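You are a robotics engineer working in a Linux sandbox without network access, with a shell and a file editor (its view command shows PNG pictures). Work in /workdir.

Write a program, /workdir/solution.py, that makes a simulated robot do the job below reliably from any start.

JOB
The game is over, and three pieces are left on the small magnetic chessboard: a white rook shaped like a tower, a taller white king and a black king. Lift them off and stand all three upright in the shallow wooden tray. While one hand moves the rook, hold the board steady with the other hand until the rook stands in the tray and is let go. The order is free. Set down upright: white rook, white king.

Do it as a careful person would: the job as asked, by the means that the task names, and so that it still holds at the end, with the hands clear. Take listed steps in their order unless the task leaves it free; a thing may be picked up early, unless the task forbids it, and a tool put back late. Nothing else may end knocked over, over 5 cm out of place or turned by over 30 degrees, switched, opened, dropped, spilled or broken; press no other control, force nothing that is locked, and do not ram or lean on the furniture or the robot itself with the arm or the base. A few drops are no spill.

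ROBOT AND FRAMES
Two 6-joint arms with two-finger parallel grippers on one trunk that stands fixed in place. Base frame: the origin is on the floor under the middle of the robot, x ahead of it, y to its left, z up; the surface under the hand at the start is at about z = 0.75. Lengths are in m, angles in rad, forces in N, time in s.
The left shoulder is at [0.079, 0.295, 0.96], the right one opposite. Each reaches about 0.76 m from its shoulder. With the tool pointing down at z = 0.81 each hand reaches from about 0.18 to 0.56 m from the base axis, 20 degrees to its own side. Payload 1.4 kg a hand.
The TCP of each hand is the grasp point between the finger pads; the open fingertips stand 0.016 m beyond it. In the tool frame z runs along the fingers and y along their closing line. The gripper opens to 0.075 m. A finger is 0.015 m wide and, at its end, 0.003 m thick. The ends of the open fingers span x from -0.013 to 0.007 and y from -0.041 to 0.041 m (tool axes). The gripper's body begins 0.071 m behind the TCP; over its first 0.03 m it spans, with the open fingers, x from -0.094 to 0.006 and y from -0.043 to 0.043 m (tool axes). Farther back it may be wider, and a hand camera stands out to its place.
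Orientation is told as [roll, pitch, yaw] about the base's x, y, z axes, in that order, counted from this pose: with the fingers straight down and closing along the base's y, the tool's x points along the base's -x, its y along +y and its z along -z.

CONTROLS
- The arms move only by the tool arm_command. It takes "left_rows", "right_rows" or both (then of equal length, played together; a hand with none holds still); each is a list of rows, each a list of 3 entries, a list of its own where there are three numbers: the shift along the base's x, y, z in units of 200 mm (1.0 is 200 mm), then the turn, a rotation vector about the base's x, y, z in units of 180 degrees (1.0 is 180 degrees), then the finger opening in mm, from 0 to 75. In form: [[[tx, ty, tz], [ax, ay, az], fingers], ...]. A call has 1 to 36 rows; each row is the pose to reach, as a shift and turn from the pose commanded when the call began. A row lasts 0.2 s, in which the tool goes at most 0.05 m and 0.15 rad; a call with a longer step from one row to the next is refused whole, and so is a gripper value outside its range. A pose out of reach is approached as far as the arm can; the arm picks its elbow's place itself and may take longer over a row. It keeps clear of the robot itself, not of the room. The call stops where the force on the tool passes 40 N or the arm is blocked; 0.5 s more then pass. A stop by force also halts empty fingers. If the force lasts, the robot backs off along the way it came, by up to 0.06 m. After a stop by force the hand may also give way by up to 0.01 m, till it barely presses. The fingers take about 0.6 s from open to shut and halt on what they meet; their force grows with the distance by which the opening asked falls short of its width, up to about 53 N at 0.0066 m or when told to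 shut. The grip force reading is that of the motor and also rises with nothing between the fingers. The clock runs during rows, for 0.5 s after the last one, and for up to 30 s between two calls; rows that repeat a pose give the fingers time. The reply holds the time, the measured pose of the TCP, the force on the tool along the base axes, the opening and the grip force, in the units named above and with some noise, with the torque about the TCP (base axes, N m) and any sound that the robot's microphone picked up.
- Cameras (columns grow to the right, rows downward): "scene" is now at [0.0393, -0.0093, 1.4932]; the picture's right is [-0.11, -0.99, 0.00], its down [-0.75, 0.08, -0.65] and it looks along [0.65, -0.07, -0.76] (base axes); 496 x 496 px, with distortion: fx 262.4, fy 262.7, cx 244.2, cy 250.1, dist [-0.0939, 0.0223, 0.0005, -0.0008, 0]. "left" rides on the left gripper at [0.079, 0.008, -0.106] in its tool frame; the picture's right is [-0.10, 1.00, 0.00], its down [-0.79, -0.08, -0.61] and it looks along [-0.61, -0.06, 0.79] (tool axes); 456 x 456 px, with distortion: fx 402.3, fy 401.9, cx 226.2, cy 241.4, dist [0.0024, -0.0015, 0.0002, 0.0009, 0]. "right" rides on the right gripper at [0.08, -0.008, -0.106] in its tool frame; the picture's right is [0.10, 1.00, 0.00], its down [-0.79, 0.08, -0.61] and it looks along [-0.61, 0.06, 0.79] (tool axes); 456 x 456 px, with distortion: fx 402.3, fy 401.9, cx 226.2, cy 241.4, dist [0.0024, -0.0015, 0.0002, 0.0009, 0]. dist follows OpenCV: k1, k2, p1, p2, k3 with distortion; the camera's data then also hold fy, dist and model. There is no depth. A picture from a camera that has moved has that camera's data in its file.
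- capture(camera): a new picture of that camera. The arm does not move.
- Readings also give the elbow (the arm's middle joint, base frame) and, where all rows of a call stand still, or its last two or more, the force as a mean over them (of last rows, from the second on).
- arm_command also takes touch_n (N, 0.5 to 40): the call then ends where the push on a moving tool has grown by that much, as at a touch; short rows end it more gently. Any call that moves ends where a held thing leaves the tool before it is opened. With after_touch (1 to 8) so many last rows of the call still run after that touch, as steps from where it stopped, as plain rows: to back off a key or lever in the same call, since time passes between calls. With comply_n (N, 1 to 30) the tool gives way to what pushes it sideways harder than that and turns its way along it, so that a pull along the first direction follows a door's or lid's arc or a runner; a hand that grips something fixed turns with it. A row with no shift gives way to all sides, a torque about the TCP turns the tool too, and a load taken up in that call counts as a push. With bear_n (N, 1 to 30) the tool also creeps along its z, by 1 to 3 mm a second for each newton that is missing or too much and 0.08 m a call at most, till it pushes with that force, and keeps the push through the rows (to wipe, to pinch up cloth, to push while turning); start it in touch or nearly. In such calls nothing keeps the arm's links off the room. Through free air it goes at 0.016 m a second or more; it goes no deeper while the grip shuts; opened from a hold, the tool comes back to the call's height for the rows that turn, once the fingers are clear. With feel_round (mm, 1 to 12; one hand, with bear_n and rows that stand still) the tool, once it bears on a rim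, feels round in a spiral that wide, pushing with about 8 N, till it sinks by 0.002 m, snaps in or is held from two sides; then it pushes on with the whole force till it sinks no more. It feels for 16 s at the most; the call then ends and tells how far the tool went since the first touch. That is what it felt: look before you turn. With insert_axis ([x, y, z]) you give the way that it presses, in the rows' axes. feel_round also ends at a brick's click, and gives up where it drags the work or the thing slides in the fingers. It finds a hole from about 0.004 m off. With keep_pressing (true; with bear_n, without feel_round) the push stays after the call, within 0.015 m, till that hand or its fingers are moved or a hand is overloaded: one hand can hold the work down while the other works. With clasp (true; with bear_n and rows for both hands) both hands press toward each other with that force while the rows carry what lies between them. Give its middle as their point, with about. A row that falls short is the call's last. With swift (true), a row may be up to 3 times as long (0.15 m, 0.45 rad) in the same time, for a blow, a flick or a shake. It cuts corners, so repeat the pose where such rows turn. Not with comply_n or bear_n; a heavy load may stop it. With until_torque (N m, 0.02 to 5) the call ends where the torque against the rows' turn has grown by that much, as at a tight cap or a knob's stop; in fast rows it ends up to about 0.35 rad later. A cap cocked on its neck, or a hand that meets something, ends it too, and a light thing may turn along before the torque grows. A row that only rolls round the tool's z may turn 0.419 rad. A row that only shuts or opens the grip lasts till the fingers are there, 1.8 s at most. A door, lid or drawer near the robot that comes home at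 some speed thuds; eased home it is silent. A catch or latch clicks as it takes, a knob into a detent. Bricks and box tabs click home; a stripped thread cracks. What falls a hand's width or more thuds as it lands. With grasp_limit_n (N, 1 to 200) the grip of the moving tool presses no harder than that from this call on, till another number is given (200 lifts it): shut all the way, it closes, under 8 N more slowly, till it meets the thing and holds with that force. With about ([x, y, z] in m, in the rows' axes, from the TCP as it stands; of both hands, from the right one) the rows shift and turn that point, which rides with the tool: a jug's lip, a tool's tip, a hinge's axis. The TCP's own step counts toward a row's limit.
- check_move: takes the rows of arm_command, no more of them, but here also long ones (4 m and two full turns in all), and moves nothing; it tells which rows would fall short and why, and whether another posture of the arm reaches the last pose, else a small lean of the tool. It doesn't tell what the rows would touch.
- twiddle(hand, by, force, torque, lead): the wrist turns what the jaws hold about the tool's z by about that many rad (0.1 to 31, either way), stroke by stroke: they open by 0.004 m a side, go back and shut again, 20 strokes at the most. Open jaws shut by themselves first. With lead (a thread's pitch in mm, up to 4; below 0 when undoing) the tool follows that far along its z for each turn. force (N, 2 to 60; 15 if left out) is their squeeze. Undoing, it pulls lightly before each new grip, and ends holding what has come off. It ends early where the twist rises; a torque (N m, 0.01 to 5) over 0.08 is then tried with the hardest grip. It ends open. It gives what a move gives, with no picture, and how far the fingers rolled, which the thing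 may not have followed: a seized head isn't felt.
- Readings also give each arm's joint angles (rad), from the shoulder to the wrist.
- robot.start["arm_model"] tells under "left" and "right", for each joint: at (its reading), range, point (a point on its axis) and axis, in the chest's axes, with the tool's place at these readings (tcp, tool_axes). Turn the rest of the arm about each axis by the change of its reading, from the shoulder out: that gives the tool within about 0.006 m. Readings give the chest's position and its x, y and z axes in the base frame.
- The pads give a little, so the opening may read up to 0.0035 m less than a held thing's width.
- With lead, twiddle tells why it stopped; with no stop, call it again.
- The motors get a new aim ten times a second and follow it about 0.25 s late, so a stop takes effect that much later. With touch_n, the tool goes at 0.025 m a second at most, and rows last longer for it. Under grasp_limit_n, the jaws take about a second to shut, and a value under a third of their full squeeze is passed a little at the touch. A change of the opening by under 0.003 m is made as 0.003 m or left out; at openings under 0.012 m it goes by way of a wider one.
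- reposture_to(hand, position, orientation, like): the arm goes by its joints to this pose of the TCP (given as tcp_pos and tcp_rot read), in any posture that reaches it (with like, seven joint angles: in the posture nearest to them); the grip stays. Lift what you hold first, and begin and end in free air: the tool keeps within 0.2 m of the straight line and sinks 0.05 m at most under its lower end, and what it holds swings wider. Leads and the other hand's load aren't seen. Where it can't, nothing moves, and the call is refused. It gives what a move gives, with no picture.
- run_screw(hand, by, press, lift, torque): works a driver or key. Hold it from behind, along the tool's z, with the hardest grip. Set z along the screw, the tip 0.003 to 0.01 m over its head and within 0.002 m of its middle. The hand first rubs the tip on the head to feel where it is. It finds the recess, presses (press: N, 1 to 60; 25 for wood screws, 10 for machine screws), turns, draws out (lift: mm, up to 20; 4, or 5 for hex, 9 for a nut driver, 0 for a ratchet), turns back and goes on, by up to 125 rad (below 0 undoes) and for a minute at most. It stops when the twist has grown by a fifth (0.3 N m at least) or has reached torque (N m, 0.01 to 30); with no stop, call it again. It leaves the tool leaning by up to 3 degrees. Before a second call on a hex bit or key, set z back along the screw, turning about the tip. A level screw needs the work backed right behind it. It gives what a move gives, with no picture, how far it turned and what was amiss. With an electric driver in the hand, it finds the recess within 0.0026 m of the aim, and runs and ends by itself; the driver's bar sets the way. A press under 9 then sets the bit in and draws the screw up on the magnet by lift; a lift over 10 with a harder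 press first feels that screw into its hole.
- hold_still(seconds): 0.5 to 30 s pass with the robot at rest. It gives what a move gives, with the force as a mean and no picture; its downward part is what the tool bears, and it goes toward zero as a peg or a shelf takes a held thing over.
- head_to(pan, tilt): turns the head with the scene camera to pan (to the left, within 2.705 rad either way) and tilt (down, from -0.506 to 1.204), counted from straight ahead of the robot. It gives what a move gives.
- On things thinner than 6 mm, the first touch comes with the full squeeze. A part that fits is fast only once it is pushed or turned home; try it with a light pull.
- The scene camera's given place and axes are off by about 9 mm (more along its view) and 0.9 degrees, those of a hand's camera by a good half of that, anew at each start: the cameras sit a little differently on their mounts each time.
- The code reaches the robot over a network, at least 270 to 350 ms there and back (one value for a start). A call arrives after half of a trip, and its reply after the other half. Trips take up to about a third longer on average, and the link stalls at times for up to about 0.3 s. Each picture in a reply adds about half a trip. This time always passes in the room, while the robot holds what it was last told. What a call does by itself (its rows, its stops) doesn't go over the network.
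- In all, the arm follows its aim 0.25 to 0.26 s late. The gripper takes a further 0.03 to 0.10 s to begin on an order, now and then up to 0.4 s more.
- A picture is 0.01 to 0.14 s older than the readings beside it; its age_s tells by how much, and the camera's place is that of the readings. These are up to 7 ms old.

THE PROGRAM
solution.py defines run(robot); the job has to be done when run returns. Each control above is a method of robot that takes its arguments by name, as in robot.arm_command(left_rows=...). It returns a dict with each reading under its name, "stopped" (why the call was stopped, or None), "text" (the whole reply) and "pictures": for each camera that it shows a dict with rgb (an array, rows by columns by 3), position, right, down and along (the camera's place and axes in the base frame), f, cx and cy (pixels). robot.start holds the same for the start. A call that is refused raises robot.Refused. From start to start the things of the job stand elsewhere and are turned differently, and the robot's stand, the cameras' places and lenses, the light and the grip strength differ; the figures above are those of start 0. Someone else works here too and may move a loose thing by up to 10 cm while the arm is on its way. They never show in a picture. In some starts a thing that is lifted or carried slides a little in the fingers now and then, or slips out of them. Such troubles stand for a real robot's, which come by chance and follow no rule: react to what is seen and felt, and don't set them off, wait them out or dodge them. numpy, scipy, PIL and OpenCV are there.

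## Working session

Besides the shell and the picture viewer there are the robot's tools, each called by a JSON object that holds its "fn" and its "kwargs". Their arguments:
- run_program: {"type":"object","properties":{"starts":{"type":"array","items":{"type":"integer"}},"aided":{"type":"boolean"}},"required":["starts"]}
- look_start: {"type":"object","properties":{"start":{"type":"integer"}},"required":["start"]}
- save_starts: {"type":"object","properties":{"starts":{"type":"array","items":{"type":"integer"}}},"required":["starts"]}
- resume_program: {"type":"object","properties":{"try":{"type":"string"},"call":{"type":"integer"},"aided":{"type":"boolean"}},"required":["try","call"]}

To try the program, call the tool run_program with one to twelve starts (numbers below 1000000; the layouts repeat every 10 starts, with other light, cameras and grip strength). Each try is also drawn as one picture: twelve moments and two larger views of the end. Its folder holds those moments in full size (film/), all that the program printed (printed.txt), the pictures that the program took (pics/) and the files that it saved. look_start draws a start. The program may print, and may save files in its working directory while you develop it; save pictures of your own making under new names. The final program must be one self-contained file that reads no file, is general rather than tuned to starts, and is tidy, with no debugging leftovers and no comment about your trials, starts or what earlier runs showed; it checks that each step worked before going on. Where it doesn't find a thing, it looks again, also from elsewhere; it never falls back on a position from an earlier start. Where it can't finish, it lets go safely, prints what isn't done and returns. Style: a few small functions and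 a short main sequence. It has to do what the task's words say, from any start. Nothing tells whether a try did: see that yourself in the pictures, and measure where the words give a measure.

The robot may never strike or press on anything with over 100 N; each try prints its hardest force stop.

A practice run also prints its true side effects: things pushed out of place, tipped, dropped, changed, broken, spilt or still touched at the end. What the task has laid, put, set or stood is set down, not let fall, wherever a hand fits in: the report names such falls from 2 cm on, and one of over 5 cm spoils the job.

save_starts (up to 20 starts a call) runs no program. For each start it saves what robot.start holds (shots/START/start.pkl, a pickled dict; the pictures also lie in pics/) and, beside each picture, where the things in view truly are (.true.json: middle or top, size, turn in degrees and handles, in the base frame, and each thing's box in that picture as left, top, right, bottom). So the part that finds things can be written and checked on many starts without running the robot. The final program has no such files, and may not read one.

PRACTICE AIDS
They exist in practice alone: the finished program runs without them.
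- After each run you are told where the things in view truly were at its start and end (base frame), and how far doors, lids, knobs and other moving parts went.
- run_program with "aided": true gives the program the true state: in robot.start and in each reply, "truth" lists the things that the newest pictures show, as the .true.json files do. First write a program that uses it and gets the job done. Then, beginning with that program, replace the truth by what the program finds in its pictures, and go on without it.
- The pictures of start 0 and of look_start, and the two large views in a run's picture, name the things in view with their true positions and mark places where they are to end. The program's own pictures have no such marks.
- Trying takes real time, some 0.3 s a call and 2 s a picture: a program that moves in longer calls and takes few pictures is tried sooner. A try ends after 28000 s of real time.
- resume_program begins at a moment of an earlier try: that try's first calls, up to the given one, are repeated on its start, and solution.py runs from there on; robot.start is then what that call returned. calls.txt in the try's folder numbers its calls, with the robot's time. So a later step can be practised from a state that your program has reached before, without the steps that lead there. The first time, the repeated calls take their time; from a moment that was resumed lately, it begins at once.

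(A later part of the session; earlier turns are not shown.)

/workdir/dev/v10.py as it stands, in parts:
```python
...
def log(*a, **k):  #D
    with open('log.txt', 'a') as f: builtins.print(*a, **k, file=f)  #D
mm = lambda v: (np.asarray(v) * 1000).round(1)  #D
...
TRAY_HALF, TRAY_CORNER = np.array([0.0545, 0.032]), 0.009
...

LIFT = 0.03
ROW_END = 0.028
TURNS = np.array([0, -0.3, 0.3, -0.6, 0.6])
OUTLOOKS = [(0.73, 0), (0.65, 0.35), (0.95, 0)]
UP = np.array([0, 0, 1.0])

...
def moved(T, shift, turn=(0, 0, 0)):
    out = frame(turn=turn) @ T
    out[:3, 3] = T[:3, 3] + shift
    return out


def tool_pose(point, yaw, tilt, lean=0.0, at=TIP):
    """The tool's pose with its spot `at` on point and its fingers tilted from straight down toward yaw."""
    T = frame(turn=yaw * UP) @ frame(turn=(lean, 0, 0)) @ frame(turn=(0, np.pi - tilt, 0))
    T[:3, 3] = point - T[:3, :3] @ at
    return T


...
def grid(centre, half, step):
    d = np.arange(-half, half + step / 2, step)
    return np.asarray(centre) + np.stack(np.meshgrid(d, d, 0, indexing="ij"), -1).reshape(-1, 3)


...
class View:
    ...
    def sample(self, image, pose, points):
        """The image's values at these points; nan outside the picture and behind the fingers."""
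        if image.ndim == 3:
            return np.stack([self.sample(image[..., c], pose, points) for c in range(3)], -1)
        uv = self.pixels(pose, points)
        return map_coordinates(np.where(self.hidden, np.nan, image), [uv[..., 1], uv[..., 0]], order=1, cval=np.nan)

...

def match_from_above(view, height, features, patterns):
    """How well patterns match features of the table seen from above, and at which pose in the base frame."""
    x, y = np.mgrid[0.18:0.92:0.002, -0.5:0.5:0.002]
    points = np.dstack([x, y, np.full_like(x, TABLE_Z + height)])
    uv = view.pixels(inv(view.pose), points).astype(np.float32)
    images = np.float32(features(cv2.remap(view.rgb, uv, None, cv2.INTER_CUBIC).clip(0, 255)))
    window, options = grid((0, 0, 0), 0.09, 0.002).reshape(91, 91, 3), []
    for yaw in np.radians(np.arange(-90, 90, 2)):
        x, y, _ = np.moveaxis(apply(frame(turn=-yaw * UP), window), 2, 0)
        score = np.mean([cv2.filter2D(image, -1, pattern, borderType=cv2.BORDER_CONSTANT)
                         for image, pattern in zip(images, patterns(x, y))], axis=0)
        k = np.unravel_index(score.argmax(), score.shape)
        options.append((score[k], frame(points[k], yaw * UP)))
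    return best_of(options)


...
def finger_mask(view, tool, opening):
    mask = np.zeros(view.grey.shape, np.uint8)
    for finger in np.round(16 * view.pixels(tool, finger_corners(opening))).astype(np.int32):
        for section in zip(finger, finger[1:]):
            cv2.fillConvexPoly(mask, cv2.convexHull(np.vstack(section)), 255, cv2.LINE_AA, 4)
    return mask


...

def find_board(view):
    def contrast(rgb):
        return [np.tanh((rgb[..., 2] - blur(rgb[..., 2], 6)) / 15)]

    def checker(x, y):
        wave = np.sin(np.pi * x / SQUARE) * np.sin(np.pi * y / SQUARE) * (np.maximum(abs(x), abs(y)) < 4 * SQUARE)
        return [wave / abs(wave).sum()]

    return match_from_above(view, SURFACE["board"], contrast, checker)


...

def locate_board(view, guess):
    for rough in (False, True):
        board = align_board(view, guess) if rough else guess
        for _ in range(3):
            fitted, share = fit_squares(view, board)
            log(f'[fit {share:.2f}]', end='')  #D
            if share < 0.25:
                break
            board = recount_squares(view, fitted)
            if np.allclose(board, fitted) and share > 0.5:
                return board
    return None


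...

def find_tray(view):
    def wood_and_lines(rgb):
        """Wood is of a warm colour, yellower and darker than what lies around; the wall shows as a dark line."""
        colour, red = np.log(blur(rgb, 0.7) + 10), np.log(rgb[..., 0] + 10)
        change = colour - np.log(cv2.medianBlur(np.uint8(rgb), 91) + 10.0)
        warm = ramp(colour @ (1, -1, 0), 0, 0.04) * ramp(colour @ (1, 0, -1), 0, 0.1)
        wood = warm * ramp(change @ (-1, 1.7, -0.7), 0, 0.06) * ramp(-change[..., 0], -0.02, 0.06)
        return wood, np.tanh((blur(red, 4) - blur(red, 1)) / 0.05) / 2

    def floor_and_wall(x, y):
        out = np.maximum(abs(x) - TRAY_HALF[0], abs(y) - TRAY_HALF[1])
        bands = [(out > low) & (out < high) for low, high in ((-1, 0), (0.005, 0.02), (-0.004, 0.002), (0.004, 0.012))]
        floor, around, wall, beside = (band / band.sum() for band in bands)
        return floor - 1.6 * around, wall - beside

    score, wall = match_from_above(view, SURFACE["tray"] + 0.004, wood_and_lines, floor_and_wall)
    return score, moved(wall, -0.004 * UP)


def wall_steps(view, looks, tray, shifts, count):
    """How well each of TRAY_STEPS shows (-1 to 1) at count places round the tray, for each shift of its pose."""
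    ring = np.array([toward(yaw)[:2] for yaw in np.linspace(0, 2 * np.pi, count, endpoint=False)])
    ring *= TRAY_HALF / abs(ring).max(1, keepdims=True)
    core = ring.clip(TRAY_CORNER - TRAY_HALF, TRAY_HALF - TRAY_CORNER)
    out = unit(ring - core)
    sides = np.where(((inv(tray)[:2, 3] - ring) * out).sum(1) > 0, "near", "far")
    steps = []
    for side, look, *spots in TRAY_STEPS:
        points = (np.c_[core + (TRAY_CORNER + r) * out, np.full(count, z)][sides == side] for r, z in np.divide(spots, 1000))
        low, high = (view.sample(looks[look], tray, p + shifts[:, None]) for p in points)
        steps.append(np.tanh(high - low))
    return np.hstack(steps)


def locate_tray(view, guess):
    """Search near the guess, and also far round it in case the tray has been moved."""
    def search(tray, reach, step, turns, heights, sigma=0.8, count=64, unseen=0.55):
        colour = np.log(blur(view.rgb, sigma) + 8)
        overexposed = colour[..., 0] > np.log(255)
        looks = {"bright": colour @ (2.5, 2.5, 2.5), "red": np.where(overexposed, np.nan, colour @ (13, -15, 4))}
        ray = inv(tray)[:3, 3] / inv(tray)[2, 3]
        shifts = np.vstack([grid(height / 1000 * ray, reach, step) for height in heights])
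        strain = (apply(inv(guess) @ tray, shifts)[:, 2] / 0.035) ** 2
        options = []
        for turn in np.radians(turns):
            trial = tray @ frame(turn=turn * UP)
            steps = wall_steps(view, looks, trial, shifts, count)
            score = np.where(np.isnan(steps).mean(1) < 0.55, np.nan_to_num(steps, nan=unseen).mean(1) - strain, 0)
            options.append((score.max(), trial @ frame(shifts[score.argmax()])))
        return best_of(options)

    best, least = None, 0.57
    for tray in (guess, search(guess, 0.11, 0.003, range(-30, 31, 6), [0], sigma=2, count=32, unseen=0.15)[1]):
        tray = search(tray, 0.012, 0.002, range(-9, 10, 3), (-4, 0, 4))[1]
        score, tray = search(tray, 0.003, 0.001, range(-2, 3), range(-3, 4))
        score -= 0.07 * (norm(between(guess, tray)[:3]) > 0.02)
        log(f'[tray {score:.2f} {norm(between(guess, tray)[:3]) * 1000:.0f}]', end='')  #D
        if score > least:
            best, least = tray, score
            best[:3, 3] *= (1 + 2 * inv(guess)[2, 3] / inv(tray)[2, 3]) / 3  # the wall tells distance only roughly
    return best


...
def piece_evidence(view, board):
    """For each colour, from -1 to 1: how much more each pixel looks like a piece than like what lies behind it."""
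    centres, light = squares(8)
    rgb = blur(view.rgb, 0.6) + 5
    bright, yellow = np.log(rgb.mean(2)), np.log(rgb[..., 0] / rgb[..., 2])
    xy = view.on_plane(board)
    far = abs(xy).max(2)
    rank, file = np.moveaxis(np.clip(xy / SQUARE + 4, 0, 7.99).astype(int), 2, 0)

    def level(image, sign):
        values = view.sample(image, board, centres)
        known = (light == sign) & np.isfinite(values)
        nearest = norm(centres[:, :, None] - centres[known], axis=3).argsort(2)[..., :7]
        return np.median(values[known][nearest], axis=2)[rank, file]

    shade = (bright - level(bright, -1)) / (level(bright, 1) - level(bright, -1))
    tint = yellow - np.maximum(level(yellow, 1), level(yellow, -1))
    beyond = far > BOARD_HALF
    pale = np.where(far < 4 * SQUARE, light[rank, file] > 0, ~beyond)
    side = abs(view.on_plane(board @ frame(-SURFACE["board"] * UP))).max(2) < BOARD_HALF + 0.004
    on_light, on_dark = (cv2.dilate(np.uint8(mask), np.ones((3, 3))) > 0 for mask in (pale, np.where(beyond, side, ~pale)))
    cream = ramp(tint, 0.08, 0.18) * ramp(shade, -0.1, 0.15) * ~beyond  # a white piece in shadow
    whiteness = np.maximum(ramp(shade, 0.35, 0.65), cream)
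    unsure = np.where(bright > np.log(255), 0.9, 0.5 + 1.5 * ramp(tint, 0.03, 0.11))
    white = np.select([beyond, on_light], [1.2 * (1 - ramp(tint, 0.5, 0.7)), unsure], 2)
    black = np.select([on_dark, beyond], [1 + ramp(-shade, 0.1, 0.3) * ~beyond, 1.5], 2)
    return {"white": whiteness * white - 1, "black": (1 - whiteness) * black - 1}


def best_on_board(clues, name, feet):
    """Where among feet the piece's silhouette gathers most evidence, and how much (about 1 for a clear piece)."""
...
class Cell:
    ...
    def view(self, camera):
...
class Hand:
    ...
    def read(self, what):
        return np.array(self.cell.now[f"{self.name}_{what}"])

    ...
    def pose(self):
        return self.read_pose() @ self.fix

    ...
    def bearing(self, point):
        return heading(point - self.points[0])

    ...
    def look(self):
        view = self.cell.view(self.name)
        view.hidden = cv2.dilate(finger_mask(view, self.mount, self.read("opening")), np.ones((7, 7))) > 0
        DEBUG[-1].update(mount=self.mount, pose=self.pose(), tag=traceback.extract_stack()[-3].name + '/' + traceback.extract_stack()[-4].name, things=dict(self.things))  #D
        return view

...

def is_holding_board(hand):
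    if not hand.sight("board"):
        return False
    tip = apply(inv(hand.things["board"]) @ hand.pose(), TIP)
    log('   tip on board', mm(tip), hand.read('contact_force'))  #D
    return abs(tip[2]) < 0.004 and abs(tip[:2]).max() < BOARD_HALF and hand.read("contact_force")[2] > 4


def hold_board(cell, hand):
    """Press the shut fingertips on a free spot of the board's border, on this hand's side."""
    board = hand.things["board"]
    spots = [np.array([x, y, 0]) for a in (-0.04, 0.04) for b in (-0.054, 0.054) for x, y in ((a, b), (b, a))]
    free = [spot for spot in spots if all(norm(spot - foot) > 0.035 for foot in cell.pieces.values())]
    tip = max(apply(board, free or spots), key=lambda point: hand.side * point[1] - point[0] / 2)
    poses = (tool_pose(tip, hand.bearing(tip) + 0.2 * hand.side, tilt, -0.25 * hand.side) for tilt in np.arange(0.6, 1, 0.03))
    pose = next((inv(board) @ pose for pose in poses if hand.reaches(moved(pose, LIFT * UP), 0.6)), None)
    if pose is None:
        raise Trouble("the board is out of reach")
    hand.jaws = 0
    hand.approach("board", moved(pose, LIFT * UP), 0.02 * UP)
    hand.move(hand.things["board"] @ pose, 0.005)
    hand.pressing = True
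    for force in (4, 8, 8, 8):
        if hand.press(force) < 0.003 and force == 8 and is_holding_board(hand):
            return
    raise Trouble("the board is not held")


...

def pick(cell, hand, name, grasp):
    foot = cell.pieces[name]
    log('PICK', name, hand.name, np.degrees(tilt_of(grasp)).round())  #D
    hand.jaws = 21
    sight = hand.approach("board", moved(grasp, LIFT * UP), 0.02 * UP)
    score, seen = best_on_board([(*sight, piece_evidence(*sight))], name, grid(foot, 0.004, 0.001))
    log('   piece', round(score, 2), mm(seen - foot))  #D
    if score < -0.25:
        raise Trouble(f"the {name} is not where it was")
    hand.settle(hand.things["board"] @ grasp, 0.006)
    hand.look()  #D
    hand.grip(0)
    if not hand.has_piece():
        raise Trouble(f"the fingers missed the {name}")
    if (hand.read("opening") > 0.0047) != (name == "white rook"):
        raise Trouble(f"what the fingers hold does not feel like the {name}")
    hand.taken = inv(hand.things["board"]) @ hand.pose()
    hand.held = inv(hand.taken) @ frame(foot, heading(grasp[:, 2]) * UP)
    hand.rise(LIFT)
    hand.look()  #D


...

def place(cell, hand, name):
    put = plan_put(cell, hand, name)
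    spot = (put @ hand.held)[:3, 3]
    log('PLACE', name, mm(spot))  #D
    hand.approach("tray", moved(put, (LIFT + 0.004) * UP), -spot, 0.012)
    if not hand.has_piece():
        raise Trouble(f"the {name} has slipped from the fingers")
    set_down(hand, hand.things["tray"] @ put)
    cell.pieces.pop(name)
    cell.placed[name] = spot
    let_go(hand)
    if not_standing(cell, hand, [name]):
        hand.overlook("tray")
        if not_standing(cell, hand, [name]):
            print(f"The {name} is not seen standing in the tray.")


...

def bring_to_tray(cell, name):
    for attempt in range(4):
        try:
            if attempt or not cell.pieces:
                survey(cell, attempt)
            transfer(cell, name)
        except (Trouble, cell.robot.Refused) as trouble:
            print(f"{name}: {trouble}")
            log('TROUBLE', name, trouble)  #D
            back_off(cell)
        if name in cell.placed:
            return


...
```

```bash
cd /workdir; python3 - <<'EOF'
s=open('dev/v10.py').read()
def rep(a,b):
    global s
    assert s.count(a)==1,(s.count(a),a)
    s=s.replace(a,b)
rep('''        points = (np.c_[core + (TRAY_CORNER + r) * out, np.full(count, z)][sides == side] for r, z in np.divide(spots, 1000))
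        low, high = (view.sample(looks[look], tray, p + shifts[:, None]) for p in points)
''','''        rings = (np.c_[core + (TRAY_CORNER + r) * out, np.full(count, z)] for r, z in np.divide(spots, 1000))
        low, high = (view.sample(looks[look], tray, points[sides == side] + shifts[:, None]) for points in rings)
''')
rep('''    on_light, on_dark = (cv2.dilate(np.uint8(mask), np.ones((3, 3))) > 0 for mask in (pale, np.where(beyond, side, ~pale)))
''','''    on_light, on_dark = widened(pale, 1), widened(np.where(beyond, side, ~pale), 1)
''')
rep('''def match_from_above(''','''def widened(mask, pixels):
    return cv2.dilate(np.uint8(mask), np.ones((2 * pixels + 1,) * 2)) > 0


def match_from_above(''')
rep('''cv2.dilate(finger_mask(view, self.mount, self.read("opening")), np.ones((7, 7))) > 0''','''widened(finger_mask(view, self.mount, self.read("opening")), 3)''')
rep('''    poses = (tool_pose(tip, hand.bearing(tip) + 0.2 * hand.side, tilt, -0.25 * hand.side) for tilt in np.arange(0.6, 1, 0.03))
''','''    yaw, lean = hand.bearing(tip) + 0.2 * hand.side, -0.25 * hand.side
    poses = (tool_pose(tip, yaw, tilt, lean) for tilt in np.arange(0.6, 1, 0.03))
''')
rep('''    score, seen = best_on_board([(*sight, piece_evidence(*sight))], name, grid(foot, 0.004, 0.001))
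    log('   piece', round(score, 2), mm(seen - foot))  #D
''','''    score, _ = best_on_board([(*sight, piece_evidence(*sight))], name, grid(foot, 0.004, 0.001))
    log('   piece', round(score, 2), mm(_ - foot))  #D
''')
rep('''LIFT = 0.03
ROW_END = 0.028
TURNS = np.array([0, -0.3, 0.3, -0.6, 0.6])
OUTLOOKS = [(0.73, 0), (0.65, 0.35), (0.95, 0)]
''','''LIFT = 0.03  # how high a piece is carried
ROW_END = 0.028  # how far the outer pieces stand from the tray's middle
TURNS = np.array([0, -0.3, 0.3, -0.6, 0.6])  # headings of a hand, counted from the line of its arm
OUTLOOKS = [(0.73, 0), (0.65, 0.35), (0.95, 0)]  # dips and swings from which a camera looks the board over
''')
rep('''def pick(cell, hand, name, grasp):
''','''def pick(cell, hand, name, grasp):
    """Pinch a piece's stem and lift it off its magnet; the rook is told from a king by its thicker stem."""
''')
rep('''def place(cell, hand, name):
''','''def place(cell, hand, name):
    """Stand the held piece on its spot in the tray, let go, and look whether it stands."""
''')
rep('''def bring_to_tray(cell, name):
''','''def bring_to_tray(cell, name):
    """Transfer a piece; after trouble, back off, find everything anew and try again."""
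''')
rep('''def locate_board(view, guess):
''','''def locate_board(view, guess):
    """The board's pose before the camera, or None if its squares do not show."""
''')
rep('''def find_board(view):
''','''def find_board(view):
    """How clearly the scene camera sees the board, and its rough pose."""
''')
rep('''def find_tray(view):
''','''def find_tray(view):
    """How clearly the scene camera sees the tray, and its rough pose."""
''')
rep('''    """Search near the guess, and also far round it in case the tray has been moved."""''','''    """The tray's pose before the camera, or None. It is sought near the guess and, if moved, far round it."""''')
rep('''def is_holding_board(hand):
''','''def is_holding_board(hand):
    """Whether the fingertips are seen on the board and felt to press on it."""
''')
open('dev/v10.py','w').write(s)
EOF
python3 dev/strip.py dev/v10.py solution.py; python3 -c "import runpy; runpy.run_path('solution.py')"; sed -n 1,45p solution.py; sed -n 368,400p solution.py
```

```text
leftover log(
981 lines
"""Lift the three chess pieces off the magnetic board and stand them upright in the wooden tray.

The scene camera finds board and tray roughly. The hand cameras measure them closely, which also tells
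each hand its true height and tilt. Poses are 4 x 4 matrices; lengths are in m, angles in rad.
"""
import cv2
import numpy as np
from numpy.linalg import inv, norm
from scipy.ndimage import map_coordinates
from scipy.optimize import least_squares
from scipy.spatial.transform import Rotation

# The things of the job. A piece's profile lists its radius against height.
TABLE_Z = 0.75
SURFACE = {"board": 0.011, "tray": 0.004}
SQUARE, BOARD_HALF = 0.0155, 0.067
TRAY_HALF, TRAY_CORNER = np.array([0.0545, 0.032]), 0.009
ROOK = [(0, 5.9), (2, 5.9), (3, 5), (4, 4.6), (5, 3.6), (8, 3), (12.5, 2.5), (13.5, 3.4), (18, 3.7)]
KING = [(0, 6.1), (2, 6.1), (3, 5), (4, 4.7), (5, 3.6), (8, 2.7), (13.5, 2), (14.5, 3.2), (15.2, 2.1), (19, 2.6),
        (19.8, 1), (23.5, 1)]
PROFILES = {name: np.array(shape) / 1000 for name, shape in
            (("white rook", ROOK), ("black king", KING), ("white king", KING))}

# How the tray's wall looks in any light: on its near or far side, the picture gets brighter or redder from one
# spot to another. Spots are given in mm outward from the wall's outer face and up from the tray's floor.
TRAY_STEPS = [("near", "bright", (0, 6.5), (-1.7, 9.5)), ("near", "bright", (-4, 11.5), (-2, 9.5)),
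              ("near", "bright", (0, -2.5), (3, -4)), ("near", "red", (-2.5, 10), (0, 7)),
              ("far", "bright", (-3.5, 6.5), (-1.5, 9.5)), ("far", "bright", (-3.5, 7.5), (-2.2, 9.4)),
              ("far", "red", (-3.5, 8), (0.4, 10.9))]

# The robot. FINGER lists cross sections (z, back x, inner y, outer y); PLAY is the angle that joint friction swallows.
TIP = np.array([0.006, 0, 0.016])
FINGER = [(0.016, -0.005, 0.0005, 0.003), (0.004, -0.015, 0.0008, 0.005), (-0.011, -0.024, 0.001, 0.0072),
          (-0.053, -0.05, 0.003, 0.024), (-0.07, -0.06, 0.003, 0.024)]
PLAY = np.array([3.5, 15.5, 9, 9.5, 4.5, 5.5]) / 1000
STIFFNESS = np.array([80, 80, 80, 40, 10, 10])

LIFT = 0.03  # how high a piece is carried
ROW_END = 0.028  # how far the outer pieces stand from the tray's middle
TURNS = np.array([0, -0.3, 0.3, -0.6, 0.6])  # headings of a hand, counted from the line of its arm
OUTLOOKS = [(0.73, 0), (0.65, 0.35), (0.95, 0)]  # dips and swings from which a camera looks the board over
UP = np.array([0, 0, 1.0])


class Trouble(Exception):
    return feet[:, None] + rows * np.cross(sideways, rays)[:, None], sideways[:, None], widths


def piece_evidence(view, board):
    """For each colour, from -1 to 1: how much more each pixel looks like a piece than like what lies behind it."""
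    centres, light = squares(8)
    rgb = blur(view.rgb, 0.6) + 5
    bright, yellow = np.log(rgb.mean(2)), np.log(rgb[..., 0] / rgb[..., 2])
    xy = view.on_plane(board)
    far = abs(xy).max(2)
    rank, file = np.moveaxis(np.clip(xy / SQUARE + 4, 0, 7.99).astype(int), 2, 0)

    def level(image, sign):
        values = view.sample(image, board, centres)
        known = (light == sign) & np.isfinite(values)
        nearest = norm(centres[:, :, None] - centres[known], axis=3).argsort(2)[..., :7]
        return np.median(values[known][nearest], axis=2)[rank, file]

    shade = (bright - level(bright, -1)) / (level(bright, 1) - level(bright, -1))
    tint = yellow - np.maximum(level(yellow, 1), level(yellow, -1))
    beyond = far > BOARD_HALF
    pale = np.where(far < 4 * SQUARE, light[rank, file] > 0, ~beyond)
    side = abs(view.on_plane(board @ frame(-SURFACE["board"] * UP))).max(2) < BOARD_HALF + 0.004
    on_light, on_dark = widened(pale, 1), widened(np.where(beyond, side, ~pale), 1)
    cream = ramp(tint, 0.08, 0.18) * ramp(shade, -0.1, 0.15) * ~beyond  # a white piece in shadow
    whiteness = np.maximum(ramp(shade, 0.35, 0.65), cream)
    unsure = np.where(bright > np.log(255), 0.9, 0.5 + 1.5 * ramp(tint, 0.03, 0.11))
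    white = np.select([beyond, on_light], [1.2 * (1 - ramp(tint, 0.5, 0.7)), unsure], 2)
    black = np.select([on_dark, beyond], [1 + ramp(-shade, 0.1, 0.3) * ~beyond, 1.5], 2)
    return {"white": whiteness * white - 1, "black": (1 - whiteness) * black - 1}


def best_on_board(clues, name, feet):
```

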